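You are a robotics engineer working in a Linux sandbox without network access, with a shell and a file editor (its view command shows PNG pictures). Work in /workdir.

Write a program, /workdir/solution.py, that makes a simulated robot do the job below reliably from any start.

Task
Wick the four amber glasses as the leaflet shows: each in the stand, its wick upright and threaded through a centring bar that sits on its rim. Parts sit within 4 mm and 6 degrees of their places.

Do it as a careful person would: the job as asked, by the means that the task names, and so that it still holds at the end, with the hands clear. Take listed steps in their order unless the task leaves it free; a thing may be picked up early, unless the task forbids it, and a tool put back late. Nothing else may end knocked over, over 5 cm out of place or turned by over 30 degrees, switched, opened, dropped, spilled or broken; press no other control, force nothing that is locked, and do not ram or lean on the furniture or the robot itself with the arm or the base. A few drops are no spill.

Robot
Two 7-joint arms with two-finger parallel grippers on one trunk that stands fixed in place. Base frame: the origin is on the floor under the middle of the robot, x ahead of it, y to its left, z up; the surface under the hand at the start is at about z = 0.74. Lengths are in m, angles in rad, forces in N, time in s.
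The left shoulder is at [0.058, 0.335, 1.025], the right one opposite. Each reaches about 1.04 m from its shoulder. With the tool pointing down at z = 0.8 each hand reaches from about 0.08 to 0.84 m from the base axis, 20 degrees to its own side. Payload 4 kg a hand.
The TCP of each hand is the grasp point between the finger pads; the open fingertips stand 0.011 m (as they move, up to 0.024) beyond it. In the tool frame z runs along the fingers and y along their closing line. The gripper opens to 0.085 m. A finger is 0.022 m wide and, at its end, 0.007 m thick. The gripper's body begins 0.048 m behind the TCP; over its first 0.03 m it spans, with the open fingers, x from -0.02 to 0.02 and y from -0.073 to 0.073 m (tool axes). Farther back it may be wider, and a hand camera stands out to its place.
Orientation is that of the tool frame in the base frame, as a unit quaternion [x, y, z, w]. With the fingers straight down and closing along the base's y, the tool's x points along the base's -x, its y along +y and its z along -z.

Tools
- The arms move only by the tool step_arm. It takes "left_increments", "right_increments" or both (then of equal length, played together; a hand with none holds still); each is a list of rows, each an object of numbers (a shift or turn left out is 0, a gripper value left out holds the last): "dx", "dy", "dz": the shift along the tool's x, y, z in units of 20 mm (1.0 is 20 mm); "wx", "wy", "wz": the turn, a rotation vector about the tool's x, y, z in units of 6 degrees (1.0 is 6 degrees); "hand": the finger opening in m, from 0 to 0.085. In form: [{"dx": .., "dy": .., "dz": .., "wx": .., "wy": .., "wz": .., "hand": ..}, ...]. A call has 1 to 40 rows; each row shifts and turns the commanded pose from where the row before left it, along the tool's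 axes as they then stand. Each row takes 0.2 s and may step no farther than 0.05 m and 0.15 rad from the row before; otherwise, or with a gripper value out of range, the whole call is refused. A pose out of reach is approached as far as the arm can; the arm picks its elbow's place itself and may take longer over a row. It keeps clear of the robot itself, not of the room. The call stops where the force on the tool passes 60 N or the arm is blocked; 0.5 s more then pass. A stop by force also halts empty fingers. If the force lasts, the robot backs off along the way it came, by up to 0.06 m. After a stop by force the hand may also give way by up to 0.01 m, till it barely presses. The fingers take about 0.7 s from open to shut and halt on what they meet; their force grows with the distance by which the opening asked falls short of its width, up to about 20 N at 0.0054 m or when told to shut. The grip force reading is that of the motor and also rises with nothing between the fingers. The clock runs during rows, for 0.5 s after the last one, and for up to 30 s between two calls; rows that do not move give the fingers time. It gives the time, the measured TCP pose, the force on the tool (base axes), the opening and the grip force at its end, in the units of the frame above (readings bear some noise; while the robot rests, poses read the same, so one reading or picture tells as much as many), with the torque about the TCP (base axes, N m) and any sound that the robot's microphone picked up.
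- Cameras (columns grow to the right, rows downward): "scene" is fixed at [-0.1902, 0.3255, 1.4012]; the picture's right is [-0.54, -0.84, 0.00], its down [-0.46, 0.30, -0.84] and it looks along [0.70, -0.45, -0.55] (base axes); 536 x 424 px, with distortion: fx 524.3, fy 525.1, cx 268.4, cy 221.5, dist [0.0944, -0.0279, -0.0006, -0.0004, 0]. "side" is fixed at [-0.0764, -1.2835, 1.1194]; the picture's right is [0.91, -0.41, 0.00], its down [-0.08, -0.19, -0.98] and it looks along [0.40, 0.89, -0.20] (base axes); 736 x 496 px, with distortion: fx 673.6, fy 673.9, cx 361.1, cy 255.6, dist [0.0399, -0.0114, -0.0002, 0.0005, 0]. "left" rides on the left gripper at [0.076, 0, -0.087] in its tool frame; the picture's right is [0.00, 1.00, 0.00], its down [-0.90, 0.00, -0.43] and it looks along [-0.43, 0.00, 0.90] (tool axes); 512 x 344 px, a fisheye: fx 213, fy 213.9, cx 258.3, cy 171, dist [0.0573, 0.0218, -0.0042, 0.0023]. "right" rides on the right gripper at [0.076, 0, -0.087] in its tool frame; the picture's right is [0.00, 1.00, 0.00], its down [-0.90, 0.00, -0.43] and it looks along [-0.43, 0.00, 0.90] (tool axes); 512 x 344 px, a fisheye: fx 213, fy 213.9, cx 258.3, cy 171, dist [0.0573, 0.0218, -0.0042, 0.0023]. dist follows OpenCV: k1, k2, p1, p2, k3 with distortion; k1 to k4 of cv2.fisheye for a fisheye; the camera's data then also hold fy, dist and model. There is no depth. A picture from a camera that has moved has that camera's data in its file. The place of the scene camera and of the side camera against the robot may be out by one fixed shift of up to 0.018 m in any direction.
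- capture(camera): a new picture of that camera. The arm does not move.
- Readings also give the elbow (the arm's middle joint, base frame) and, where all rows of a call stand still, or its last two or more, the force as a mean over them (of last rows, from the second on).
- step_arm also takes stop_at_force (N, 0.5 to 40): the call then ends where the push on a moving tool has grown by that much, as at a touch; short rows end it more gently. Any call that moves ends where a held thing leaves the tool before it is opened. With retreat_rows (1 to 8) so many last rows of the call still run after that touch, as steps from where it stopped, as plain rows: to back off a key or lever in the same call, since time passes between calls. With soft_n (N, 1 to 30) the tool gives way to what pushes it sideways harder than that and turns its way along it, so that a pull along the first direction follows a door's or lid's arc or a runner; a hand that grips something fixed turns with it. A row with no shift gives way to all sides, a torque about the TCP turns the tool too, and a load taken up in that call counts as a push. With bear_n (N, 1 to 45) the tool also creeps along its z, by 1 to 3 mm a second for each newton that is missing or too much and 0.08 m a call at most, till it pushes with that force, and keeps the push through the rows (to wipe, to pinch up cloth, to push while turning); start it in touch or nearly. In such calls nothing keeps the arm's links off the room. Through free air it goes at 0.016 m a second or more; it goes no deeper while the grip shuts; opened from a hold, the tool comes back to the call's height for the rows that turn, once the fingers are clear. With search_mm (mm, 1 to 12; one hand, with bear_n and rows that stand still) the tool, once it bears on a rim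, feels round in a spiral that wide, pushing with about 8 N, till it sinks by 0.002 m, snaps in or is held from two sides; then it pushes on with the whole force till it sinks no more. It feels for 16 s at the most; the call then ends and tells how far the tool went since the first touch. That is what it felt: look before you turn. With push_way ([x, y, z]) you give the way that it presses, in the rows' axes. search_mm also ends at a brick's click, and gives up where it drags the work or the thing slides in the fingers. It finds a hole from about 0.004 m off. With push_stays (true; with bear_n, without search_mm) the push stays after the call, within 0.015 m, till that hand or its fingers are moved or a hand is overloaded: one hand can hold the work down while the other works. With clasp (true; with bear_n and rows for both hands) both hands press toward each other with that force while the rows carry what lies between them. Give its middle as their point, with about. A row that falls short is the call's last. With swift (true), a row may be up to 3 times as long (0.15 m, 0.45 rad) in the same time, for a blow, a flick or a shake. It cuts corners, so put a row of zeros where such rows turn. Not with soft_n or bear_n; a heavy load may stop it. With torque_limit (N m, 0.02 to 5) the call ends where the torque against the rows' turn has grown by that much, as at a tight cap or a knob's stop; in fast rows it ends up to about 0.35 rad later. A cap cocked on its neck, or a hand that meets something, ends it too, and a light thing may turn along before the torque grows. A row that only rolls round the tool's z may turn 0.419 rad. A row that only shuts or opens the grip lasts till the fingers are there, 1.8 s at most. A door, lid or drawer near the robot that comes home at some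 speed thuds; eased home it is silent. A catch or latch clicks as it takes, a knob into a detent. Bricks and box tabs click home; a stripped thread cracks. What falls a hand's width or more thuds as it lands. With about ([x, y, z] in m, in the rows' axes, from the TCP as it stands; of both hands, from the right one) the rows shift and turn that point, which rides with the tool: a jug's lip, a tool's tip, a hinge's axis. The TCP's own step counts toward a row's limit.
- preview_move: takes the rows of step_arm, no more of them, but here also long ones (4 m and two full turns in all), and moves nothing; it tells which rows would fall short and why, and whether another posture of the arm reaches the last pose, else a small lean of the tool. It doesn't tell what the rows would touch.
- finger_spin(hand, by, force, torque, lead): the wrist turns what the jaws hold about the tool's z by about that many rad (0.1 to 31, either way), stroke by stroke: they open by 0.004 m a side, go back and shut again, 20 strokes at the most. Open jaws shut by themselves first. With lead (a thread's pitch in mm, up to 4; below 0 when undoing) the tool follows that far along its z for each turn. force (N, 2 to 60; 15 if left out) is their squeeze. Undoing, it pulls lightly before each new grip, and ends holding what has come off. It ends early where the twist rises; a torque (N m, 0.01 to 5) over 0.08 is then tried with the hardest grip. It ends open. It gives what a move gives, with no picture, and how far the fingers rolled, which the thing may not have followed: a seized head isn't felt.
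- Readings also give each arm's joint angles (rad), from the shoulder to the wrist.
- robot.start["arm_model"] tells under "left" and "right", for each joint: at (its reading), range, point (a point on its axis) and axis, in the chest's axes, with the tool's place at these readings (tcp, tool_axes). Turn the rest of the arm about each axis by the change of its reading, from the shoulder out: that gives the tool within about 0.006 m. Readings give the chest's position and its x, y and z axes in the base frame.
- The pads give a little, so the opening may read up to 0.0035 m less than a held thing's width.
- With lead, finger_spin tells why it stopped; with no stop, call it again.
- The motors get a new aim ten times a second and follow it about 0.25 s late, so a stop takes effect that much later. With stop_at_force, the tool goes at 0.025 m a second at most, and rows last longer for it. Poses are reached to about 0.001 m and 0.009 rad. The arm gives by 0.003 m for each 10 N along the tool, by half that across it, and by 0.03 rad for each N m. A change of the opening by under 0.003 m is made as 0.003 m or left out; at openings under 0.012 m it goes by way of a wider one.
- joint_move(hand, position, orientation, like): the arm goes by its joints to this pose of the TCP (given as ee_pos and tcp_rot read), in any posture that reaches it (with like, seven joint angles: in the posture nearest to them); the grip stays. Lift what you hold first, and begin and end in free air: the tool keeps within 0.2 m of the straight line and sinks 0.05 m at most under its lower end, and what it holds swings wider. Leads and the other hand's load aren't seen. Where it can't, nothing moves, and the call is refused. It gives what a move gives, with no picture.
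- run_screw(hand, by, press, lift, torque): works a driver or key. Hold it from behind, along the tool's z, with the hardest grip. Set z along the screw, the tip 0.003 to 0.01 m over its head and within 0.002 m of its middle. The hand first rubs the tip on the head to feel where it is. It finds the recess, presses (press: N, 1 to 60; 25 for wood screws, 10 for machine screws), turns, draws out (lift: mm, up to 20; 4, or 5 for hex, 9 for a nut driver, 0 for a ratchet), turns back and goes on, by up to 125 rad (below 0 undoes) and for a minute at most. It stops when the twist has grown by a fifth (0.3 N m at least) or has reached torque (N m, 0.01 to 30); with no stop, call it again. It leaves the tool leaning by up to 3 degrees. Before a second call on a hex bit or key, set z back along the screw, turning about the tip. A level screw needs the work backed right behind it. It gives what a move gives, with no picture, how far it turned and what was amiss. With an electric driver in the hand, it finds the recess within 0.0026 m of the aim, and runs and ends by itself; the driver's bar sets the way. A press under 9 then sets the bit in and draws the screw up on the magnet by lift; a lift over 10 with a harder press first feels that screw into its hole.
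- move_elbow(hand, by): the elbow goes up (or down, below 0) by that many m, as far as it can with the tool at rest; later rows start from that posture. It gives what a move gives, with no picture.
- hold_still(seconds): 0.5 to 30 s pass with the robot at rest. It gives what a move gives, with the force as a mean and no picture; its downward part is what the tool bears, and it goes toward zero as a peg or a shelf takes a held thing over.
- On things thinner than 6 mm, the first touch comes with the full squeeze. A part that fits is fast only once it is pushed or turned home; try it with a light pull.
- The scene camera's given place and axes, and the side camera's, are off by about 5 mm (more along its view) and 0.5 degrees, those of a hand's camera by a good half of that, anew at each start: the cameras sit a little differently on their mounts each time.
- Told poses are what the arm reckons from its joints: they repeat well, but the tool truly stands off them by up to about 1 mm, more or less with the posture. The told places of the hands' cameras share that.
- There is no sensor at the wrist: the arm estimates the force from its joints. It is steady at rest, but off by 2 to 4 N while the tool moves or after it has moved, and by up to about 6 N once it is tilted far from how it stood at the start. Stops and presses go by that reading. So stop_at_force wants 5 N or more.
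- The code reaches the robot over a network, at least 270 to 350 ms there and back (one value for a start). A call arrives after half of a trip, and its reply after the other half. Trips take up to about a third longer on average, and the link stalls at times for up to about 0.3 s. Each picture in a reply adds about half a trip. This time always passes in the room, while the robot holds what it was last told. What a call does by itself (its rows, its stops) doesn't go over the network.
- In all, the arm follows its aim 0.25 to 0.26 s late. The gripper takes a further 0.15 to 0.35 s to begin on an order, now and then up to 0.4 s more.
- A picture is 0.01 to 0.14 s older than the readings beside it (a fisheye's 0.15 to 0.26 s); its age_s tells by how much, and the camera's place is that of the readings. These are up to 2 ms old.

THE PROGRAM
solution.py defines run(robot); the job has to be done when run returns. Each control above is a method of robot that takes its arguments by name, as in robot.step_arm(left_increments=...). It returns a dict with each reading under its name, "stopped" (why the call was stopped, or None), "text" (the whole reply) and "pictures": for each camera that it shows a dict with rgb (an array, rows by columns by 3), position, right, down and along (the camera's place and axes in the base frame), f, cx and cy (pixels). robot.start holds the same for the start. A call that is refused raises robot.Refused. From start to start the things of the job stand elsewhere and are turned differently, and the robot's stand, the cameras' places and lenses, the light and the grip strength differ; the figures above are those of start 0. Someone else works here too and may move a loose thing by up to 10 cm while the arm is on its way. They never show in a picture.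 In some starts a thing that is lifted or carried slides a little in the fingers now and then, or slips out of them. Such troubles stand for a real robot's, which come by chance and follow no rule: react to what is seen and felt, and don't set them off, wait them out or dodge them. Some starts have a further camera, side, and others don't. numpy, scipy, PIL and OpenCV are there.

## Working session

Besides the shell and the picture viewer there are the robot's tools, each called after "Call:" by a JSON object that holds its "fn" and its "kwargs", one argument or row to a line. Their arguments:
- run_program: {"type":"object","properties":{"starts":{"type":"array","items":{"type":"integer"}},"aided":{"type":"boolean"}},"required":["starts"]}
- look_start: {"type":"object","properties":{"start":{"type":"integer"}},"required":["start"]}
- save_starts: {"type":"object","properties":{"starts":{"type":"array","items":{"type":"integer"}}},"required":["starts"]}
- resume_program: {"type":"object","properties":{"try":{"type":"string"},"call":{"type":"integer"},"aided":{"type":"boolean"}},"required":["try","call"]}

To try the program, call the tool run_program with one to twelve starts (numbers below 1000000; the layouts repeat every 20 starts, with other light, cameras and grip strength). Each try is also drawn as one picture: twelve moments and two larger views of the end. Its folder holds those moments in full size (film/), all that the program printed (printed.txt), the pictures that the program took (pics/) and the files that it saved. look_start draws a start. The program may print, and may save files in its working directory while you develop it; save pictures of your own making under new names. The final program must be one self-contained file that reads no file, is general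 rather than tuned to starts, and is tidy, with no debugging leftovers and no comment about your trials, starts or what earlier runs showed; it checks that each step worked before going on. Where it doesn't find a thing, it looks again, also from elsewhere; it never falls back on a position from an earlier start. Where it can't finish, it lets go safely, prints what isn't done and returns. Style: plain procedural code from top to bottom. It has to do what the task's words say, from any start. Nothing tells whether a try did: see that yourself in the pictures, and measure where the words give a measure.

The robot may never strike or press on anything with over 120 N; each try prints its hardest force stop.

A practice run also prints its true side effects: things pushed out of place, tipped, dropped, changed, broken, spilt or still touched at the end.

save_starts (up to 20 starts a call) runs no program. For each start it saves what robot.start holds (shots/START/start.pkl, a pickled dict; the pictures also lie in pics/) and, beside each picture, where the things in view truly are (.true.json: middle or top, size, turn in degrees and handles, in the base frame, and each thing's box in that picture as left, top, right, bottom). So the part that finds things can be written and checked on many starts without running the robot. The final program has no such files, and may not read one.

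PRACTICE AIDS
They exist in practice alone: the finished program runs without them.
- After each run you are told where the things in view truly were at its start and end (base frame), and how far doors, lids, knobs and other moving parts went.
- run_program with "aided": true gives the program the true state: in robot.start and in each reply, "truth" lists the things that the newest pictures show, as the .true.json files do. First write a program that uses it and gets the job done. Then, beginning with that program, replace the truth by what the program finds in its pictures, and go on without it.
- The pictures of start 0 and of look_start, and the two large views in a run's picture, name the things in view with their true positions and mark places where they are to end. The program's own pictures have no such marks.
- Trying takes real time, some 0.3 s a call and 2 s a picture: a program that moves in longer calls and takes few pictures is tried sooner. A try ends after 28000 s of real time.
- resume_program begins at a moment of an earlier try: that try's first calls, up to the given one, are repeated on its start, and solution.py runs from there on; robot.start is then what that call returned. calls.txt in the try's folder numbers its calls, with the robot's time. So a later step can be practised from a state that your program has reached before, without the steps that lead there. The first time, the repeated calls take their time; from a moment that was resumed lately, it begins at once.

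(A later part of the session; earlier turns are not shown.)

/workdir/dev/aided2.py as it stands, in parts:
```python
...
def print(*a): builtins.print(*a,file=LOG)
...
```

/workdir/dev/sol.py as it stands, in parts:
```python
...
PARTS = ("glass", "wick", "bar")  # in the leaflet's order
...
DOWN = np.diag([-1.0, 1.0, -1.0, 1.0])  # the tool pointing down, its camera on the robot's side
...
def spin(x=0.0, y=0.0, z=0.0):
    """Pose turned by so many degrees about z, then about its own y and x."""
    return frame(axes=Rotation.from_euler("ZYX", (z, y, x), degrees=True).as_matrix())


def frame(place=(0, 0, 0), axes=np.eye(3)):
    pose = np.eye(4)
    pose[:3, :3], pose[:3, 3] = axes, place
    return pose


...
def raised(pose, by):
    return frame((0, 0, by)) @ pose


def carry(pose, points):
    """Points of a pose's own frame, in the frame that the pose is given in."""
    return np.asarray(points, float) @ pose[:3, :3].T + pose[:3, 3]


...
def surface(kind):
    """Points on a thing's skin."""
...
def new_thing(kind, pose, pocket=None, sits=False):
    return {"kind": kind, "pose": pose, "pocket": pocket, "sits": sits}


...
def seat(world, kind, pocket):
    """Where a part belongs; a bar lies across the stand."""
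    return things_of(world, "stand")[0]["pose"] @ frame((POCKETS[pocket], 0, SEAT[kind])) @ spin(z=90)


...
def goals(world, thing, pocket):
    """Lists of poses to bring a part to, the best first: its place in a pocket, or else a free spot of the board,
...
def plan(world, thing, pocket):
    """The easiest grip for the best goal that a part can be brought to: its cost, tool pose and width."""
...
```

Call:
{"fn": "run_program", "kwargs": {
  "starts": [232,233,234,235,236,237,238,239,240,241,242,243],
  "aided": true
}}

```text
start 232: the program ran to its end; ended at 1209 s after 509 calls; force stops 0; side effects: none; picture: runs/027_start232/film.png
truly, at the start (base frame, m): amber glass middle [0.328, 0.127, 0.777], turned -71.0 degrees; long wick middle [0.553, -0.335, 0.792], turned -90.0 degrees; centring bar middle [0.396, -0.023, 0.756], turned -52.0 degrees; amber glass middle [0.302, -0.03, 0.777], turned -171.0 degrees; long wick middle [0.553, -0.41, 0.792], turned -90.0 degrees; centring bar middle [0.389, -0.409, 0.756], turned -24.0 degrees; amber glass middle [0.498, 0.277, 0.777], turned -80.0 degrees; long wick middle [0.483, -0.335, 0.792], turned -90.0 degrees; centring bar middle [0.606, -0.348, 0.756], turned 97.0 degrees; amber glass middle [0.529, 0.11, 0.777], turned -90.0 degrees; long wick middle [0.483, -0.41, 0.792], turned -90.0 degrees; centring bar middle [0.313, -0.472, 0.756], turned -58.0 degrees; pouring stand middle [0.518, -0.12, 0.763], turned -90.0 degrees; blue work board middle [0.453, -0.12, 0.744], turned -90.0 degrees; candle batch leaflet middle [0.768, -0.139, 0.873], turned -78.0 degrees
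truly, at the end (base frame, m): amber glass middle [0.519, -0.081, 0.793], turned -25.0 degrees; long wick middle [0.519, -0.081, 0.814], turned -90.0 degrees; centring bar middle [0.517, -0.16, 0.822], turned 180.0 degrees; amber glass middle [0.517, -0.238, 0.793], turned -171.0 degrees; long wick middle [0.518, -0.16, 0.814], turned -90.0 degrees; centring bar middle [0.517, -0.003, 0.822], turned 0.0 degrees; amber glass middle [0.517, -0.003, 0.793], turned -20.0 degrees; long wick middle [0.517, -0.003, 0.814], turned -45.0 degrees; centring bar middle [0.519, -0.081, 0.822], turned 180.0 degrees; amber glass middle [0.518, -0.16, 0.793], turned -90.0 degrees; long wick middle [0.518, -0.238, 0.814], turned -114.0 degrees; centring bar middle [0.517, -0.238, 0.822], turned 0.0 degrees; pouring stand middle [0.518, -0.12, 0.763], turned -90.0 degrees; blue work board middle [0.453, -0.12, 0.744], turned -90.0 degrees; candle batch leaflet middle [0.768, -0.139, 0.873], turned -78.0 degrees
Looking again: injected drop of glass
Looking again: injected drop of wick
Looking again: injected drop of bar
Looking again: a bar does not sit right
Not done: nothing
VERDICT GOOD glass 1.4/0 1.0/0 1.0/0 1.0/0 | wick 1.0/1 1.0/0 1.0/1 1.0/0 | bar 1.4/0 1.4/0 1.0/0 1.0/0

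start 233: the program ran to its end; ended at 1212 s after 486 calls; force stops 0; side effects: none; picture: runs/027_start233/film.png
truly, at the start (base frame, m): amber glass middle [0.492, 0.242, 0.774], turned -158.0 degrees; long wick middle [0.603, -0.385, 0.792], turned -90.0 degrees; centring bar middle [0.446, -0.511, 0.756], turned -167.0 degrees; amber glass middle [0.396, 0.041, 0.777], turned -4.0 degrees; long wick middle [0.603, -0.46, 0.792], turned -90.0 degrees; centring bar middle [0.353, -0.097, 0.753], turned 154.0 degrees; amber glass middle [0.558, 0.139, 0.777], turned 75.0 degrees; long wick middle [0.533, -0.385, 0.792], turned -90.0 degrees; centring bar middle [0.447, -0.455, 0.756], turned -44.0 degrees; amber glass middle [0.443, -0.042, 0.777], turned -33.0 degrees; long wick middle [0.533, -0.46, 0.792], turned -90.0 degrees; centring bar middle [0.653, -0.474, 0.756], turned -47.0 degrees; blue work board middle [0.503, -0.17, 0.744], turned -90.0 degrees; pouring stand middle [0.568, -0.17, 0.763], turned -90.0 degrees; candle batch leaflet middle [0.802, -0.204, 0.873], turned -92.0 degrees
truly, at the end (base frame, m): amber glass middle [0.568, -0.132, 0.793], turned -108.0 degrees; long wick middle [0.568, -0.21, 0.814], turned -90.0 degrees; centring bar middle [0.569, -0.132, 0.822], turned 180.0 degrees; amber glass middle [0.568, -0.21, 0.793], turned -4.0 degrees; long wick middle [0.569, -0.131, 0.814], turned -90.0 degrees; centring bar middle [0.567, -0.052, 0.822], turned 0.0 degrees; amber glass middle [0.567, -0.052, 0.793], turned 129.0 degrees; long wick middle [0.568, -0.286, 0.814], turned -105.0 degrees; centring bar middle [0.568, -0.287, 0.822], turned -180.0 degrees; amber glass middle [0.568, -0.287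, 0.793], turned -33.0 degrees; long wick middle [0.566, -0.053, 0.814], turned -90.0 degrees; centring bar middle [0.567, -0.211, 0.822], turned 180.0 degrees; pouring stand middle [0.568, -0.17, 0.763], turned -90.0 degrees; blue work board middle [0.503, -0.17, 0.744], turned -90.0 degrees; candle batch leaflet middle [0.802, -0.204, 0.873], turned -92.0 degrees
Looking again: injected drop of glass
Looking again: injected drop of wick
Looking again: a wick is not where it was seen
Looking again: injected drop of bar
Looking again: the fingers did not close on the bar
Not done: nothing
VERDICT GOOD glass 0.3/0 1.0/0 1.0/0 1.4/0 | wick 1.0/0 1.0/1 1.0/0 2.0/0 | bar 0.2/0 2.2/0 1.4/0 1.4/0

start 234: the program ran to its end; ended at 916 s after 382 calls; force stops 0; side effects: none; picture: runs/027_start234/film.png
truly, at the start (base frame, m): amber glass middle [0.382, -0.221, 0.777], turned -11.0 degrees; long wick middle [0.553, -0.385, 0.792], turned -90.0 degrees; centring bar middle [0.597, -0.339, 0.756], turned 87.0 degrees; amber glass middle [0.595, 0.144, 0.777], turned 130.0 degrees; long wick middle [0.553, -0.46, 0.792], turned -90.0 degrees; centring bar middle [0.334, -0.099, 0.756], turned 10.0 degrees; amber glass middle [0.42, 0.202, 0.777], turned 165.0 degrees; long wick middle [0.483, -0.385, 0.792], turned -90.0 degrees; centring bar middle [0.615, -0.509, 0.752], turned -41.0 degrees; amber glass middle [0.379, -0.035, 0.777], turned 46.0 degrees; long wick middle [0.483, -0.46, 0.792], turned -90.0 degrees; centring bar middle [0.531, -0.535, 0.756], turned -66.0 degrees; pouring stand middle [0.518, -0.17, 0.763], turned -90.0 degrees; blue work board middle [0.453, -0.17, 0.744], turned -90.0 degrees; candle batch leaflet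 middle [0.764, -0.154, 0.873], turned -97.0 degrees
truly, at the end (base frame, m): amber glass middle [0.518, -0.287, 0.793], turned -32.0 degrees; long wick middle [0.517, -0.132, 0.814], turned -90.0 degrees; centring bar middle [0.518, -0.131, 0.822], turned 0.0 degrees; amber glass middle [0.518, -0.054, 0.793], turned 131.0 degrees; long wick middle [0.519, -0.209, 0.814], turned -90.0 degrees; centring bar middle [0.519, -0.054, 0.822], turned 180.0 degrees; amber glass middle [0.517, -0.131, 0.793], turned -149.0 degrees; long wick middle [0.519, -0.053, 0.814], turned -90.0 degrees; centring bar middle [0.519, -0.209, 0.822], turned 180.0 degrees; amber glass middle [0.518, -0.209, 0.793], turned 46.0 degrees; long wick middle [0.518, -0.287, 0.814], turned -75.0 degrees; centring bar middle [0.518, -0.288, 0.822], turned 0.0 degrees; pouring stand middle [0.518, -0.17, 0.763], turned -90.0 degrees; blue work board middle [0.453, -0.17, 0.744], turned -90.0 degrees; candle batch leaflet middle [0.764, -0.154, 0.873], turned -97.0 degrees
Looking again: injected drop of glass
Looking again: injected drop of wick
Looking again: injected drop of bar
Not done: nothing
VERDICT GOOD glass 0.3/0 0.3/0 1.0/0 1.0/0 | wick 0.0/1 1.0/0 1.4/0 1.0/0 | bar 1.0/0 1.0/0 0.2/0 1.4/0

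start 235: the program ran to its end; ended at 1144 s after 441 calls; force stops 0; side effects: none; picture: runs/027_start235/film.png
truly, at the start (base frame, m): amber glass middle [0.556, 0.189, 0.777], turned 73.0 degrees; long wick middle [0.503, -0.385, 0.792], turned -90.0 degrees; centring bar middle [0.314, -0.033, 0.756], turned -65.0 degrees; amber glass middle [0.504, 0.105, 0.777], turned 127.0 degrees; long wick middle [0.503, -0.46, 0.792], turned -90.0 degrees; centring bar middle [0.332, -0.537, 0.756], turned 155.0 degrees; amber glass middle [0.384, -0.011, 0.777], turned 97.0 degrees; long wick middle [0.433, -0.385, 0.792], turned -90.0 degrees; centring bar middle [0.56, -0.527, 0.756], turned -75.0 degrees; amber glass middle [0.309, 0.1, 0.777], turned -102.0 degrees; long wick middle [0.433, -0.46, 0.792], turned -90.0 degrees; centring bar middle [0.248, -0.408, 0.756], turned 87.0 degrees; pouring stand middle [0.468, -0.17, 0.763], turned -90.0 degrees; blue work board middle [0.403, -0.17, 0.744], turned -90.0 degrees; candle batch leaflet middle [0.709, -0.088, 0.873], turned -97.0 degrees
truly, at the end (base frame, m): amber glass middle [0.467, -0.054, 0.793], turned 85.0 degrees; long wick middle [0.467, -0.053, 0.814], turned -90.0 degrees; centring bar middle [0.47, -0.289, 0.822], turned 1.0 degrees; amber glass middle [0.469, -0.21, 0.793], turned 129.0 degrees; long wick middle [0.469, -0.209, 0.814], turned -89.0 degrees; centring bar middle [0.469, -0.21, 0.822], turned -180.0 degrees; amber glass middle [0.47, -0.288, 0.793], turned 64.0 degrees; long wick middle [0.468, -0.132, 0.814], turned -59.0 degrees; centring bar middle [0.468, -0.132, 0.822], turned 0.0 degrees; amber glass middle [0.468, -0.132, 0.793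], turned -147.0 degrees; long wick middle [0.47, -0.288, 0.814], turned -26.0 degrees; centring bar middle [0.467, -0.053, 0.822], turned -180.0 degrees; pouring stand middle [0.468, -0.17, 0.763], turned -90.0 degrees; blue work board middle [0.403, -0.17, 0.744], turned -90.0 degrees; candle batch leaflet middle [0.709, -0.088, 0.873], turned -97.0 degrees
Looking again: a glass is not where it was seen
Looking again: injected drop of glass
Looking again: injected drop of wick
Looking again: injected drop of bar
Not done: nothing
VERDICT GOOD glass 2.3/0 1.4/0 1.0/0 1.4/0 | wick 2.2/1 1.0/0 1.0/0 1.0/0 | bar 2.8/1 1.4/0 1.0/0 1.0/0

start 236: the program ran to its end; ended at 1133 s after 476 calls; force stops 0; side effects: none; picture: runs/027_start236/film.png
truly, at the start (base frame, m): amber glass middle [0.319, 0.172, 0.777], turned -147.0 degrees; long wick middle [0.503, -0.385, 0.792], turned -90.0 degrees; centring bar middle [0.311, -0.089, 0.756], turned 50.0 degrees; amber glass middle [0.552, 0.122, 0.777], turned -112.0 degrees; long wick middle [0.503, -0.46, 0.792], turned -90.0 degrees; centring bar middle [0.315, -0.253, 0.756], turned -119.0 degrees; amber glass middle [0.278, -0.173, 0.777], turned 58.0 degrees; long wick middle [0.433, -0.385, 0.792], turned -90.0 degrees; centring bar middle [0.276, -0.468, 0.756], turned 96.0 degrees; amber glass middle [0.365, 0.038, 0.777], turned -38.0 degrees; long wick middle [0.433, -0.46, 0.792], turned -90.0 degrees; centring bar middle [0.303, -0.546, 0.756], turned -27.0 degrees; pouring stand middle [0.468, -0.17, 0.763], turned -90.0 degrees; blue work board middle [0.403, -0.17, 0.744], turned -90.0 degrees; candle batch leaflet middle [0.699, -0.144, 0.873], turned -91.0 degrees
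truly, at the end (base frame, m): amber glass middle [0.467, -0.053, 0.793], turned -147.0 degrees; long wick middle [0.468, -0.053, 0.814], turned -99.0 degrees; centring bar middle [0.469, -0.286, 0.822], turned 0.0 degrees; amber glass middle [0.467, -0.21, 0.793], turned -142.0 degrees; long wick middle [0.467, -0.209, 0.814], turned -59.0 degrees; centring bar middle [0.468, -0.053, 0.822], turned 180.0 degrees; amber glass middle [0.468, -0.132, 0.793], turned -24.0 degrees; long wick middle [0.47, -0.131, 0.814], turned -59.0 degrees; centring bar middle [0.469, -0.131, 0.822], turned -180.0 degrees; amber glass middle [0.469, -0.287, 0.793], turned -39.0 degrees; long wick middle [0.469, -0.287, 0.814], turned -90.0 degrees; centring bar middle [0.467, -0.209, 0.822], turned 0.0 degrees; pouring stand middle [0.468, -0.17, 0.763], turned -90.0 degrees; blue work board middle [0.403, -0.17, 0.744], turned -90.0 degrees; candle batch leaflet middle [0.699, -0.144, 0.873], turned -91.0 degrees
Looking again: injected drop of glass
Looking again: injected drop of wick
Looking again: injected drop of bar
Looking again: a bar is not in sight
Not done: nothing
VERDICT GOOD glass 1.0/0 1.4/0 1.0/0 1.0/0 | wick 1.0/0 1.0/0 2.0/0 0.0/0 | bar 1.4/0 1.0/0 1.0/0 0.2/0

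start 237: the program ran to its end; ended at 1754 s after 730 calls; force stops 0; side effects: none; picture: runs/027_start237/film.png
truly, at the start (base frame, m): amber glass middle [0.519, 0.225, 0.777], turned 161.0 degrees; long wick middle [0.603, -0.385, 0.792], turned -90.0 degrees; centring bar middle [0.412, -0.475, 0.756], turned -7.0 degrees; amber glass middle [0.481, -0.094, 0.777], turned -88.0 degrees; long wick middle [0.603, -0.46, 0.792], turned -90.0 degrees; centring bar middle [0.411, -0.372, 0.756], turned -22.0 degrees; amber glass middle [0.416, 0.17, 0.777], turned -84.0 degrees; long wick middle [0.533, -0.385, 0.792], turned -90.0 degrees; centring bar middle [0.472, -0.217, 0.756], turned 132.0 degrees; amber glass middle [0.362, -0.042, 0.777], turned -4.0 degrees; long wick middle [0.533, -0.46, 0.792], turned -90.0 degrees; centring bar middle [0.445, -0.432, 0.756], turned -19.0 degrees; blue work board middle [0.503, -0.17, 0.744], turned -90.0 degrees; pouring stand middle [0.568, -0.17, 0.763], turned -90.0 degrees; candle batch leaflet middle [0.807, -0.168, 0.873], turned -95.0 degrees
truly, at the end (base frame, m): amber glass middle [0.569, -0.053, 0.793], turned -169.0 degrees; long wick middle [0.568, -0.131, 0.814], turned -112.0 degrees; centring bar middle [0.569, -0.209, 0.822], turned 0.0 degrees; amber glass middle [0.568, -0.287, 0.793], turned -88.0 degrees; long wick middle [0.567, -0.287, 0.814], turned -1.0 degrees; centring bar middle [0.567, -0.287, 0.822], turned -1.0 degrees; amber glass middle [0.568, -0.131, 0.793], turned -179.0 degrees; long wick middle [0.569, -0.053, 0.814], turned -90.0 degrees; centring bar middle [0.569, -0.053, 0.822], turned -180.0 degrees; amber glass middle [0.568, -0.209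, 0.793], turned -5.0 degrees; long wick middle [0.568, -0.208, 0.814], turned -93.0 degrees; centring bar middle [0.569, -0.132, 0.822], turned -180.0 degrees; pouring stand middle [0.568, -0.17, 0.763], turned -90.0 degrees; blue work board middle [0.503, -0.17, 0.744], turned -90.0 degrees; candle batch leaflet middle [0.807, -0.168, 0.873], turned -95.0 degrees
Looking again: injected drop of glass
Looking again: stopped in row 5 (right hand): the held thing left the tool; the commanded pose is now the measured one
Looking again: injected drop of wick
Looking again: the fingers did not close on the wick
Looking again: the fingers did not close on the wick
Looking again: injected drop of bar
Looking again: the fingers met something on the way to a bar
Looking again: the fingers did not close on the bar
Looking again: the fingers did not close on the bar
Looking again: a bar lay out of the fingers' reach
Not done: nothing
VERDICT GOOD glass 0.3/0 0.3/0 0.3/0 1.0/0 | wick 1.0/0 1.0/2 0.0/1 1.0/0 | bar 1.0/0 1.0/0 1.4/0 1.0/0

start 238: the program ran to its end; ended at 1000 s after 414 calls; force stops 0; side effects: none; picture: runs/027_start238/film.png
truly, at the start (base frame, m): amber glass middle [0.356, 0.141, 0.777], turned -37.0 degrees; long wick middle [0.503, -0.385, 0.792], turned -90.0 degrees; centring bar middle [0.246, -0.202, 0.756], turned -110.0 degrees; amber glass middle [0.287, -0.013, 0.777], turned -103.0 degrees; long wick middle [0.503, -0.46, 0.792], turned -90.0 degrees; centring bar middle [0.32, -0.546, 0.756], turned 88.0 degrees; amber glass middle [0.455, 0.058, 0.777], turned 1.0 degrees; long wick middle [0.433, -0.385, 0.792], turned -90.0 degrees; centring bar middle [0.431, -0.535, 0.756], turned 101.0 degrees; amber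 glass middle [0.486, 0.214, 0.777], turned 48.0 degrees; long wick middle [0.433, -0.46, 0.792], turned -90.0 degrees; centring bar middle [0.592, -0.433, 0.747], turned 102.0 degrees; pouring stand middle [0.468, -0.17, 0.763], turned -90.0 degrees; candle batch leaflet middle [0.721, -0.162, 0.873], turned -99.0 degrees; blue work board middle [0.403, -0.17, 0.744], turned -90.0 degrees
truly, at the end (base frame, m): amber glass middle [0.469, -0.21, 0.793], turned -37.0 degrees; long wick middle [0.468, -0.053, 0.814], turned -63.0 degrees; centring bar middle [0.468, -0.053, 0.822], turned -180.0 degrees; amber glass middle [0.468, -0.287, 0.793], turned -73.0 degrees; long wick middle [0.469, -0.287, 0.814], turned -89.0 degrees; centring bar middle [0.468, -0.209, 0.822], turned -180.0 degrees; amber glass middle [0.469, -0.131, 0.793], turned 72.0 degrees; long wick middle [0.469, -0.131, 0.814], turned -63.0 degrees; centring bar middle [0.468, -0.131, 0.822], turned -180.0 degrees; amber glass middle [0.468, -0.054, 0.793], turned 3.0 degrees; long wick middle [0.468, -0.209, 0.814], turned -90.0 degrees; centring bar middle [0.469, -0.286, 0.822], turned 1.0 degrees; pouring stand middle [0.468, -0.17, 0.763], turned -90.0 degrees; blue work board middle [0.403, -0.17, 0.744], turned -90.0 degrees; candle batch leaflet middle [0.721, -0.162, 0.873], turned -99.0 degrees
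Looking again: injected drop of glass
Looking again: injected drop of wick
Looking again: injected drop of bar
Not done: nothing
VERDICT GOOD glass 0.3/0 1.4/0 1.0/0 1.0/0 | wick 1.0/0 0.0/0 1.0/0 0.0/0 | bar 1.4/1 0.2/0 0.2/0 0.2/0

start 239: the program ran to its end; ended at 1041 s after 429 calls; force stops 0; side effects: none; picture: runs/027_start239/film.png
truly, at the start (base frame, m): amber glass middle [0.539, 0.092, 0.777], turned -72.0 degrees; long wick middle [0.503, -0.385, 0.792], turned -90.0 degrees; centring bar middle [0.206, -0.343, 0.747], turned 103.0 degrees; amber glass middle [0.332, -0.162, 0.777], turned -75.0 degrees; long wick middle [0.503, -0.46, 0.792], turned -90.0 degrees; centring bar middle [0.249, -0.077, 0.756], turned 100.0 degrees; amber glass middle [0.485, 0.204, 0.777], turned -93.0 degrees; long wick middle [0.433, -0.385, 0.792], turned -90.0 degrees; centring bar middle [0.371, -0.258, 0.756], turned -157.0 degrees; amber glass middle [0.337, 0.097, 0.777], turned -158.0 degrees; long wick middle [0.433, -0.46, 0.792], turned -90.0 degrees; centring bar middle [0.26, -0.524, 0.756], turned -87.0 degrees; candle batch leaflet middle [0.704, -0.174, 0.873], turned -87.0 degrees; pouring stand middle [0.468, -0.17, 0.763], turned -90.0 degrees; blue work board middle [0.403, -0.17, 0.744], turned -90.0 degrees
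truly, at the end (base frame, m): amber glass middle [0.468, -0.209, 0.793], turned -77.0 degrees; long wick middle [0.467, -0.132, 0.814], turned -60.0 degrees; centring bar middle [0.47, -0.287, 0.822], turned 180.0 degrees; amber glass middle [0.469, -0.287, 0.793], turned -75.0 degrees; long wick middle [0.468, -0.208, 0.814], turned -90.0 degrees; centring bar middle [0.468, -0.053, 0.822], turned 0.0 degrees; amber glass middle [0.467, -0.053, 0.793], turned -138.0 degrees; long wick middle [0.468, -0.053, 0.814], turned -90.0 degrees; centring bar middle [0.468, -0.209, 0.822], turned -180.0 degrees; amber glass middle [0.468, -0.131, 0.793], turned 157.0 degrees; long wick middle [0.469, -0.286, 0.814], turned -114.0 degrees; centring bar middle [0.468, -0.131, 0.822], turned -180.0 degrees; pouring stand middle [0.468, -0.17, 0.763], turned -90.0 degrees; blue work board middle [0.403, -0.17, 0.744], turned -90.0 degrees; candle batch leaflet middle [0.704, -0.174, 0.873], turned -87.0 degrees
Looking again: injected drop of glass
Looking again: injected drop of wick
Looking again: injected drop of bar
Not done: nothing
VERDICT GOOD glass 1.0/0 0.3/0 0.3/0 1.0/0 | wick 1.4/1 1.0/1 1.4/0 0.0/0 | bar 2.0/0 0.2/0 0.2/0 0.2/0

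start 240: the program ran to its end; ended at 1014 s after 433 calls; force stops 0; side effects: none; picture: runs/027_start240/film.png
truly, at the start (base frame, m): amber glass middle [0.473, 0.194, 0.777], turned -1.0 degrees; long wick middle [0.503, -0.385, 0.792], turned -90.0 degrees; centring bar middle [0.277, -0.189, 0.756], turned 134.0 degrees; amber glass middle [0.389, 0.103, 0.777], turned 70.0 degrees; long wick middle [0.503, -0.46, 0.792], turned -90.0 degrees; centring bar middle [0.418, -0.516, 0.756], turned -170.0 degrees; amber glass middle [0.329, -0.009, 0.777], turned 125.0 degrees; long wick middle [0.433, -0.385, 0.792], turned -90.0 degrees; centring bar middle [0.288, -0.247, 0.756], turned 13.0 degrees; amber glass middle [0.329, -0.107, 0.777], turned 54.0 degrees; long wick middle [0.433, -0.46, 0.792], turned -90.0 degrees; centring bar middle [0.342, -0.534, 0.756], turned -56.0 degrees; pouring stand middle [0.468, -0.17, 0.763], turned -90.0 degrees; blue work board middle [0.403, -0.17, 0.744], turned -90.0 degrees; candle batch leaflet middle [0.727, -0.193, 0.873], turned -87.0 degrees
truly, at the end (base frame, m): amber glass middle [0.468, -0.053, 0.793], turned 0.0 degrees; long wick middle [0.468, -0.052, 0.814], turned -90.0 degrees; centring bar middle [0.468, -0.053, 0.822], turned 180.0 degrees; amber glass middle [0.469, -0.13, 0.793], turned 171.0 degrees; long wick middle [0.468, -0.286, 0.814], turned -75.0 degrees; centring bar middle [0.47, -0.131, 0.822], turned 180.0 degrees; amber glass middle [0.467, -0.208, 0.793], turned 126.0 degrees; long wick middle [0.469, -0.13, 0.814], turned 160.0 degrees; centring bar middle [0.468, -0.287, 0.822], turned 180.0 degrees; amber glass middle [0.468, -0.287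, 0.793], turned 54.0 degrees; long wick middle [0.468, -0.208, 0.814], turned -90.0 degrees; centring bar middle [0.468, -0.209, 0.822], turned -180.0 degrees; pouring stand middle [0.468, -0.17, 0.763], turned -90.0 degrees; blue work board middle [0.403, -0.17, 0.744], turned -90.0 degrees; candle batch leaflet middle [0.727, -0.193, 0.873], turned -87.0 degrees
Looking again: injected drop of glass
Looking again: injected drop of wick
Looking again: injected drop of bar
Not done: nothing
VERDICT GOOD glass 0.3/0 1.4/0 1.4/0 0.3/0 | wick 1.0/0 1.0/0 1.4/2 1.0/0 | bar 0.2/0 0.2/0 2.0/0 0.2/0

start 241: the program ran to its end; ended at 1766 s after 752 calls; force stops 0; side effects: none; picture: runs/027_start241/film.png
truly, at the start (base frame, m): amber glass middle [0.368, 0.133, 0.777], turned -4.0 degrees; long wick middle [0.553, -0.385, 0.792], turned -90.0 degrees; centring bar middle [0.423, -0.26, 0.756], turned -119.0 degrees; amber glass middle [0.405, 0.214, 0.777], turned -13.0 degrees; long wick middle [0.553, -0.46, 0.792], turned -90.0 degrees; centring bar middle [0.33, -0.449, 0.756], turned -55.0 degrees; amber glass middle [0.411, -0.016, 0.777], turned 14.0 degrees; long wick middle [0.483, -0.385, 0.792], turned -90.0 degrees; centring bar middle [0.32, -0.139, 0.756], turned -78.0 degrees; amber glass middle [0.57, 0.222, 0.777], turned -35.0 degrees; long wick middle [0.483, -0.46, 0.792], turned -90.0 degrees; centring bar middle [0.482, -0.515, 0.756], turned 83.0 degrees; pouring stand middle [0.518, -0.17, 0.763], turned -90.0 degrees; blue work board middle [0.453, -0.17, 0.744], turned -90.0 degrees; candle batch leaflet middle [0.756, -0.2, 0.873], turned -89.0 degrees
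truly, at the end (base frame, m): amber glass middle [0.518, -0.209, 0.793], turned -4.0 degrees; long wick middle [0.515, -0.047, 0.814], turned -102.0 degrees; centring bar middle [0.423, -0.26, 0.756], turned -119.0 degrees; amber glass middle [0.517, -0.131, 0.793], turned 128.0 degrees; long wick middle [0.518, -0.209, 0.814], turned -90.0 degrees; centring bar middle [0.33, -0.449, 0.756], turned -55.0 degrees; amber glass middle [0.519, -0.287, 0.793], turned 14.0 degrees; long wick middle [0.519, -0.13, 0.814], turned -90.0 degrees; centring bar middle [0.523, -0.054, 0.799], turned 21.0 degrees; amber glass middle [0.518, -0.054, 0.793], turned -4.0 degrees; long wick middle [0.518, -0.286, 0.814], turned -91.0 degrees; centring bar middle [0.482, -0.515, 0.756], turned 83.0 degrees; pouring stand middle [0.518, -0.17, 0.763], turned -90.0 degrees; blue work board middle [0.453, -0.17, 0.744], turned -90.0 degrees; candle batch leaflet middle [0.756, -0.2, 0.873], turned -89.0 degrees
Looking again: a glass is not where it was seen
Looking again: injected drop of glass
Looking again: injected drop of wick
Looking again: injected drop of bar
Looking again: a bar lay out of the fingers' reach
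Looking again: a bar lay out of the fingers' reach
Looking again: a bar lay out of the fingers' reach
Looking again: a bar lay out of the fingers' reach
Looking again: a bar lay out of the fingers' reach
Looking again: a bar lay out of the fingers' reach
Looking again: a bar lay out of the fingers' reach
Looking again: a bar lay out of the fingers' reach
Looking again: a bar lay out of the fingers' reach
Looking again: a bar lay out of the fingers' reach
Looking again: a bar lay out of the fingers' reach
Looking again: a bar lay out of the fingers' reach
Not done: wick in pocket 4, bar in pocket 1, bar in pocket 2, bar in pocket 3, bar in pocket 4
VERDICT BAD glass 1.0/0 0.3/0 1.0/0 1.0/0 | wick 1.0/0 0.0/0 1.4/0 6.7/1 | bar 118.9/61 126.5/61 80.6/56 23.8/56

start 242: the program ran to its end; ended at 1772 s after 765 calls; force stops 0; side effects: none; picture: runs/027_start242/film.png
truly, at the start (base frame, m): amber glass middle [0.577, 0.1, 0.777], turned 96.0 degrees; long wick middle [0.553, -0.385, 0.792], turned -90.0 degrees; centring bar middle [0.36, -0.111, 0.756], turned 167.0 degrees; amber glass middle [0.45, 0.229, 0.777], turned -169.0 degrees; long wick middle [0.553, -0.46, 0.792], turned -90.0 degrees; centring bar middle [0.619, -0.504, 0.752], turned -55.0 degrees; amber glass middle [0.421, -0.011, 0.777], turned 93.0 degrees; long wick middle [0.483, -0.385, 0.792], turned -90.0 degrees; centring bar middle [0.342, -0.5, 0.756], turned 98.0 degrees; amber glass middle [0.384, 0.069, 0.777], turned 5.0 degrees; long wick middle [0.483, -0.46, 0.792], turned -90.0 degrees; centring bar middle [0.423, -0.489, 0.756], turned -92.0 degrees; pouring stand middle [0.518, -0.17, 0.763], turned -90.0 degrees; blue work board middle [0.453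, -0.17, 0.744], turned -90.0 degrees; candle batch leaflet middle [0.776, -0.149, 0.873], turned -95.0 degrees
truly, at the end (base frame, m): amber glass middle [0.517, -0.131, 0.793], turned 128.0 degrees; long wick middle [0.517, -0.053, 0.814], turned -90.0 degrees; centring bar middle [0.517, -0.053, 0.822], turned -180.0 degrees; amber glass middle [0.517, -0.053, 0.793], turned 131.0 degrees; long wick middle [0.519, -0.288, 0.814], turned -101.0 degrees; centring bar middle [0.519, -0.21, 0.822], turned 0.0 degrees; amber glass middle [0.519, -0.288, 0.793], turned 93.0 degrees; long wick middle [0.517, -0.131, 0.814], turned -90.0 degrees; centring bar middle [0.518, -0.131, 0.822], turned 0.0 degrees; amber glass middle [0.519, -0.21, 0.793], turned -25.0 degrees; long wick middle [0.519, -0.21, 0.814], turned -90.0 degrees; centring bar middle [0.514, -0.162, 0.785], turned 174.0 degrees; pouring stand middle [0.518, -0.17, 0.763], turned -90.0 degrees; blue work board middle [0.453, -0.17, 0.744], turned -90.0 degrees; candle batch leaflet middle [0.776, -0.149, 0.873], turned -95.0 degrees
Looking again: stopped in row 5 (right hand): the held thing left the tool; the commanded pose is now the measured one
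Looking again: injected drop of glass
Looking again: injected drop of wick
Looking again: injected drop of bar
Looking again: a bar is not where it was seen
Looking again: the bar did not go down to its place
Looking again: a bar is not in sight
Looking again: a bar is not where it was seen
Looking again: a bar is not in sight
Looking again: a bar is not where it was seen
Looking again: a bar is not in sight
Looking again: a bar is not where it was seen
Looking again: a bar is not in sight
Looking again: a bar is not where it was seen
Looking again: a bar is not in sight
Looking again: a bar is not where it was seen
Not done: bar in pocket 1
VERDICT BAD glass 1.4/0 1.4/0 1.0/0 1.0/0 | wick 1.4/0 1.4/0 1.0/0 1.0/0 | bar 77.0/0 1.4/0 0.2/0 1.0/0

start 243: the program ran to its end; ended at 1061 s after 414 calls; force stops 0; side effects: none; picture: runs/027_start243/film.png
truly, at the start (base frame, m): amber glass middle [0.472, 0.213, 0.777], turned 51.0 degrees; long wick middle [0.603, -0.385, 0.792], turned -90.0 degrees; centring bar middle [0.42, -0.261, 0.756], turned -54.0 degrees; amber glass middle [0.415, 0.118, 0.777], turned 76.0 degrees; long wick middle [0.603, -0.46, 0.792], turned -90.0 degrees; centring bar middle [0.382, -0.145, 0.756], turned 93.0 degrees; amber glass middle [0.464, -0.143, 0.777], turned 131.0 degrees; long wick middle [0.533, -0.385, 0.792], turned -90.0 degrees; centring bar middle [0.399, -0.542, 0.756], turned -80.0 degrees; amber glass middle [0.418, -0.042, 0.777], turned -133.0 degrees; long wick middle [0.533, -0.46, 0.792], turned -90.0 degrees; centring bar middle [0.67, -0.491, 0.752], turned 135.0 degrees; blue work board middle [0.503, -0.17, 0.744], turned -90.0 degrees; pouring stand middle [0.568, -0.17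, 0.763], turned -90.0 degrees
truly, at the end (base frame, m): amber glass middle [0.568, -0.053, 0.793], turned 96.0 degrees; long wick middle [0.569, -0.13, 0.814], turned -90.0 degrees; centring bar middle [0.566, -0.287, 0.822], turned 0.0 degrees; amber glass middle [0.569, -0.13, 0.793], turned 76.0 degrees; long wick middle [0.569, -0.208, 0.814], turned -90.0 degrees; centring bar middle [0.569, -0.053, 0.822], turned 0.0 degrees; amber glass middle [0.567, -0.287, 0.793], turned 132.0 degrees; long wick middle [0.57, -0.053, 0.814], turned -61.0 degrees; centring bar middle [0.569, -0.129, 0.822], turned -180.0 degrees; amber glass middle [0.568, -0.207, 0.793], turned -91.0 degrees; long wick middle [0.566, -0.287, 0.814], turned -170.0 degrees; centring bar middle [0.569, -0.208, 0.822], turned 1.0 degrees; pouring stand middle [0.568, -0.17, 0.763], turned -90.0 degrees; blue work board middle [0.503, -0.17, 0.744], turned -90.0 degrees; candle batch leaflet middle [0.824, -0.206, 0.873], turned -93.0 degrees
Looking again: injected drop of glass
Looking again: injected drop of wick
Looking again: injected drop of bar
Not done: nothing
VERDICT GOOD glass 1.0/0 2.0/0 1.4/0 0.3/0 | wick 2.0/1 1.4/1 1.4/1 2.0/0 | bar 2.0/0 1.4/1 2.2/0 1.0/0
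```

```bash
cd /workdir; cp dev/final_v26.py solution.py; echo == 241; sed -n '/INJECT bar/,$p' runs/027_start241/dev_log.txt | grep "INSPECT.* 3 \|FILL\|CLOSE\|PLAN\|TROUBLE" | head -16 | cut -c1-130; echo == 242; sed -n '/INJECT bar/,$p' runs/027_start242/dev_log.txt | grep "FILL\|CLOSE\|PLAN\|TROUBLE\|DOWN" | cut -c1-110 | tail -22; echo == 232; sed -n '/INJECT bar/,$p' runs/027_start232/dev_log.txt | grep "FILL\|CLOSE\|PLAN\|TROUBLE\|DOWN" | cut -c1-110 | head -34
```

```text
== 241
TROUBLE injected drop of bar
  INSPECT glass 3 0.66 (0.5174 -0.0529 0.7929 t1 h0) off [0.3 0.4 1.3] t1.4 h180.0 ok
  INSPECT bar 3 0.40 (0.5231 -0.0548 0.7978 t58 h-159) off [ -5.5   2.1 -23.4] t58.2 h21.4 BAD
  INSPECT wick 3 0.56 (0.5143 -0.0466 0.8130 t2 h-180) off [ 3.3 -6.1  0. ] t2.5 h-0.0 BAD
  INSPECT glass 3 0.67 (0.5174 -0.0530 0.7926 t1 h0) off [0.4 0.5 1. ] t1.4 h180.0 ok
  INSPECT bar 3 0.45 (0.5232 -0.0548 0.7983 t59 h-157) off [ -5.7   2.  -22.9] t59.3 h23.0 BAD
  INSPECT wick 3 0.60 (0.5148 -0.0468 0.8131 t2 h-180) off [ 2.7 -6.   0.2] t1.9 h-0.0 BAD
FILL wick 3 bar (0.5232 -0.0548 0.7983 t59 h-157) cpu 143
  CLOSE bar 0.57 0.51 (0.5220 -0.0540 0.7983 t56 h-158)
  PLAN inf None None
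TROUBLE a bar lay out of the fingers' reach
  INSPECT glass 3 0.70 (0.5175 -0.0533 0.7924 t1 h-0) off [0.2 0.8 0.7] t1.3 h180.0 ok
  INSPECT bar 3 0.47 (0.5223 -0.0542 0.7994 t57 h-160) off [ -4.7   1.3 -21.8] t57.1 h20.1 BAD
  INSPECT wick 3 0.60 (0.5146 -0.0472 0.8130 t1 h-180) off [ 3.  -5.7 -0. ] t1.2 h-0.0 BAD
  INSPECT glass 3 0.68 (0.5173 -0.0531 0.7928 t1 h0) off [0.4 0.6 1.1] t1.1 h180.0 ok
  INSPECT bar 3 0.40 (0.5230 -0.0549 0.7981 t58 h-158) off [ -5.5   2.1 -23.1] t58.4 h22.0 BAD
== 242
  PLAN 0.67 (0.4526 -0.4902 0.7789 yaw-180 lean0) 0.016
  DOWN [-0.2 -0.2  2.5] (0.5192 -0.2102 0.8243 t0 h-180)
TROUBLE a bar is not in sight
FILL bar 0 bar (0.5143 -0.1629 0.7854 t89 h174) cpu 349
  CLOSE bar 0.44 0.15 (0.5153 -0.1582 0.7853 t90 h174)
TROUBLE a bar is not where it was seen
TROUBLE a bar is not in sight
FILL bar 0 bar (0.5143 -0.1628 0.7861 t90 h174) cpu 378
  CLOSE bar 0.45 0.13 (0.5144 -0.1628 0.7893 t90 h174)
TROUBLE a bar is not where it was seen
TROUBLE a bar is not in sight
FILL bar 0 bar (0.5145 -0.1629 0.7856 t90 h174) cpu 406
  CLOSE bar 0.41 0.14 (0.5150 -0.1580 0.7856 t90 h174)
TROUBLE a bar is not where it was seen
TROUBLE a bar is not in sight
FILL bar 0 bar (0.5143 -0.1628 0.7859 t90 h174) cpu 429
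  CLOSE bar 0.44 0.15 (0.5155 -0.1583 0.7849 t90 h174)
TROUBLE a bar is not where it was seen
TROUBLE a bar is not in sight
FILL bar 0 bar (0.5144 -0.1627 0.7856 t89 h174) cpu 452
  CLOSE bar 0.45 0.15 (0.5143 -0.1629 0.7853 t90 h174)
TROUBLE a bar is not where it was seen
== 232
TROUBLE injected drop of bar
FILL bar 3 bar (0.3895 -0.4086 0.7563 t1 h156) cpu 164
  CLOSE bar 0.76 0.80 (0.3890 -0.4092 0.7558 t1 h156)
  PLAN 0.94 (0.3890 -0.4092 0.7797 yaw-204 lean0) 0.016
  DOWN [0.9 0.8 1.6] (0.5183 -0.0023 0.8231 t0 h180)
FILL bar 2 bar (0.6062 -0.3479 0.7561 t1 h96) cpu 168
  CLOSE bar 0.85 0.78 (0.6060 -0.3482 0.7557 t1 h96)
  PLAN 1.47 (0.6060 -0.3482 0.7776 yaw-84 lean0) 0.016
  DOWN [-0.1  0.5  2. ] (0.5184 -0.0805 0.8236 t0 h-0)
FILL bar 0 bar (0.3129 -0.4720 0.7553 t1 h121) cpu 172
  CLOSE bar 0.76 0.74 (0.3131 -0.4723 0.7557 t1 h122)
  PLAN 1.07 (0.3152 -0.4757 0.7772 yaw-58 lean12) 0.016
  DOWN [-0.2 -0.8  4. ] (0.5172 -0.2383 0.8255 t0 h0)
FILL bar 1 bar (0.4477 0.0068 0.7578 t91 h71) cpu 176
  CLOSE bar 0.66 0.62 (0.4476 0.0070 0.7575 t90 h70)
  PLAN 21.58 (0.4466 0.0074 0.7710 yaw-20 lean15) 0.064
  DOWN [-0.  -0.2  0.4] (0.3542 -0.0403 0.7589 t105 h-100)
FILL bar 1 bar (0.3542 -0.0403 0.7589 t105 h-100) cpu 180
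  CLOSE bar 0.58 0.66 (0.3515 -0.0406 0.7573 t90 h-100)
  PLAN 21.00 (0.3540 -0.0410 0.7770 yaw-100 lean0) 0.009
  DOWN [-0.2  0.3  0.2] (0.3539 -0.0398 0.7572 t90 h80)
FILL bar 1 bar (0.3539 -0.0398 0.7572 t90 h80) cpu 184
  CLOSE bar 0.61 0.73 (0.3539 -0.0398 0.7575 t91 h79)
  PLAN 21.00 (0.3564 -0.0403 0.7772 yaw-101 lean0) 0.009
  DOWN [-0.7  0.1  0.4] (0.3535 -0.0400 0.7574 t90 h-100)
FILL bar 1 bar (0.3535 -0.0400 0.7574 t90 h-100) cpu 188
  CLOSE bar 0.60 0.74 (0.3530 -0.0400 0.7569 t91 h-101)
  PLAN 21.00 (0.3554 -0.0404 0.7766 yaw-101 lean0) 0.009
  DOWN [ 0.4 -0.8 -0.1] (0.3546 -0.0409 0.7569 t90 h80)
FILL bar 1 bar (0.3546 -0.0409 0.7569 t90 h80) cpu 193
  CLOSE bar 0.60 0.69 (0.3545 -0.0408 0.7570 t90 h79)
  PLAN 21.00 (0.3570 -0.0413 0.7766 yaw-101 lean0) 0.009
  DOWN [ 0.2 -0.5 -0.1] (0.3743 -0.0606 0.7569 t90 h-100)
FILL bar 1 bar (0.3743 -0.0606 0.7569 t90 h-100) cpu 197
```

```bash
cd /workdir/dev; export OMP_NUM_THREADS=1 OPENBLAS_NUM_THREADS=1; cat > t_side.py <<'E'
from live import *
def mk(bx, by, bars=(0,2,3)):
    w = {"readings": {"right_ee_pos": [0.45,-0.2,0.9], "right_tcp_rot": Rotation.from_matrix((spin(z=180)@DOWN)[:3,:3]).as_quat(), "right_width": 0.03}, "things": [], "phantoms": [], "held": None}
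    w["things"] = [new_thing("board", frame((bx,by,0.7445))@spin(z=90)), new_thing("stand", frame((bx+0.065,by,0.763))@spin(z=90))]
    for k in PARTS:
        for p in range(4):
            if k != 'bar' or p in bars: w["things"].append(new_thing(k, seat(w,k,p), p, True))
    return w
if __name__ == '__main__':
  for bx,by in ((0.403,-0.17),(0.453,-0.12),(0.503,-0.17)):
    w = mk(bx,by); t = new_thing('bar', frame((0.3,-0.3,0.756)))
    G = list(goals(w,t,None)); spots = np.unique(np.round(G[0][0][:,:2,3],3),axis=0)
    for s in list(spots)+[np.array([bx-0.1,by+0.08])]:
        row=[]
        for face in range(0,360,30):
            P = frame((*s,0.757))@spin(z=face+90)@spin(x=90)
            t = new_thing('bar',P); w["things"].append(t); row.append(plan(w,t,1)[0]); w["things"].pop()
        print(bx,by,s,' '.join('%4.0f'%r for r in row), flush=True)
E
time python t_side.py
```

```text
0.403 -0.17 [0.3  0.01]   14    4    4    4    4   14   21   14   21    4    4    4
0.403 -0.17 [ 0.32 -0.01]   21    4    4    4    4   14   14   14   21    4    4   21
0.403 -0.17 [ 0.46 -0.41]    7   14   21   21   17   14   21    4    4    4    4    7
0.403 -0.17 [ 0.3  -0.09]   18   21    4    4    4   14   21   21   21    4    4   17
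0.453 -0.12 [ 0.35 -0.04]   14   21    4    4    4   14   14   14   21    4    4   14
0.453 -0.12 [ 0.47 -0.44]    6    6    4   12    4   14   21    4    4    4    3    6
0.453 -0.12 [ 0.47 -0.4 ]    6    6   21   15    4   14   21    4    4    4    4    6
0.453 -0.12 [ 0.35 -0.04]   14   21    4    4    4   14   14   14   21    4    4   14
0.503 -0.17 [ 0.4  -0.09]   15   21    4    4    4    4    4   14   21    4    4   14
0.503 -0.17 [ 0.44 -0.15]   21   21   21    4    4    4   14   21    4    4   14   21
0.503 -0.17 [ 0.46 -0.45]    4    4   14    4    4   14   21    4    4    4    4    4
0.503 -0.17 [ 0.4  -0.09]   15   21    4    4    4    4    4   14   21    4    4   14
real	1m28.759s
user	1m26.881s
sys	0m1.700s
```

```bash
cd /workdir/dev; export OMP_NUM_THREADS=1 OPENBLAS_NUM_THREADS=1; cat > t_side2.py <<'E'
from t_side import *
kind = sys.argv[1]; roll = {'glass':87,'wick':96}[kind]
for bx,by in ((0.403,-0.17),(0.503,-0.17)):
    w = mk(bx,by,()); w["things"] = [t for t in w["things"] if not (t["pocket"]==1 and PARTS.index(t["kind"])>=PARTS.index(kind)) and not (kind=='glass' and t['kind']=='wick')]
    t = new_thing(kind, frame((0.3,-0.3,0.756)))
    G = list(goals(w,t,None)); spots = np.unique(np.round(G[0][0][:,:2,3],3),axis=0)
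    for s in spots:
        row=[]
        for face in range(0,360,45):
            P = spin(z=face+90)@spin(x=roll); P = raised(frame((*s,0.749))@P, -carry(P,surface(kind))[:,2].min())
            t = new_thing(kind,P); w["things"].append(t); row.append(plan(w,t,1)[0]); w["things"].pop()
        print(kind,bx,by,s,' '.join('%4.0f'%r for r in row), flush=True)
E
(timeout 550 python t_side2.py glass > /tmp/g.txt &  timeout 550 python t_side2.py wick > /tmp/w.txt; wait); cat /tmp/g.txt /tmp/w.txt
```

```text
glass 0.403 -0.17 [0.3  0.01]    5   12   12   12   12   13    2    3
glass 0.403 -0.17 [ 0.32 -0.01]   12    4   12   12   12   12    2    4
glass 0.403 -0.17 [ 0.46 -0.41]    6   12   21   12   13    2    2    6
glass 0.503 -0.17 [ 0.4  -0.09]   12   12   12    3   12   13    2    3
glass 0.503 -0.17 [ 0.44 -0.15]   21   13   12    4    3    4    2   12
glass 0.503 -0.17 [ 0.46 -0.45]   12   12   12    3   13    2    2    4
wick 0.403 -0.17 [0.3  0.01]    4    5    5    5   21   14    4    4
wick 0.403 -0.17 [ 0.32 -0.01]    5    5    5    5   13   14    4   13
wick 0.403 -0.17 [ 0.46 -0.41]    6   16   18   15   21    4    4    5
wick 0.503 -0.17 [ 0.4  -0.09]    4    4    4    4    4   21    4    4
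wick 0.503 -0.17 [ 0.44 -0.15]   14   14    4    4    5   14    4   14
wick 0.503 -0.17 [ 0.46 -0.45]    4   13    4    5   14    4    4    4
```

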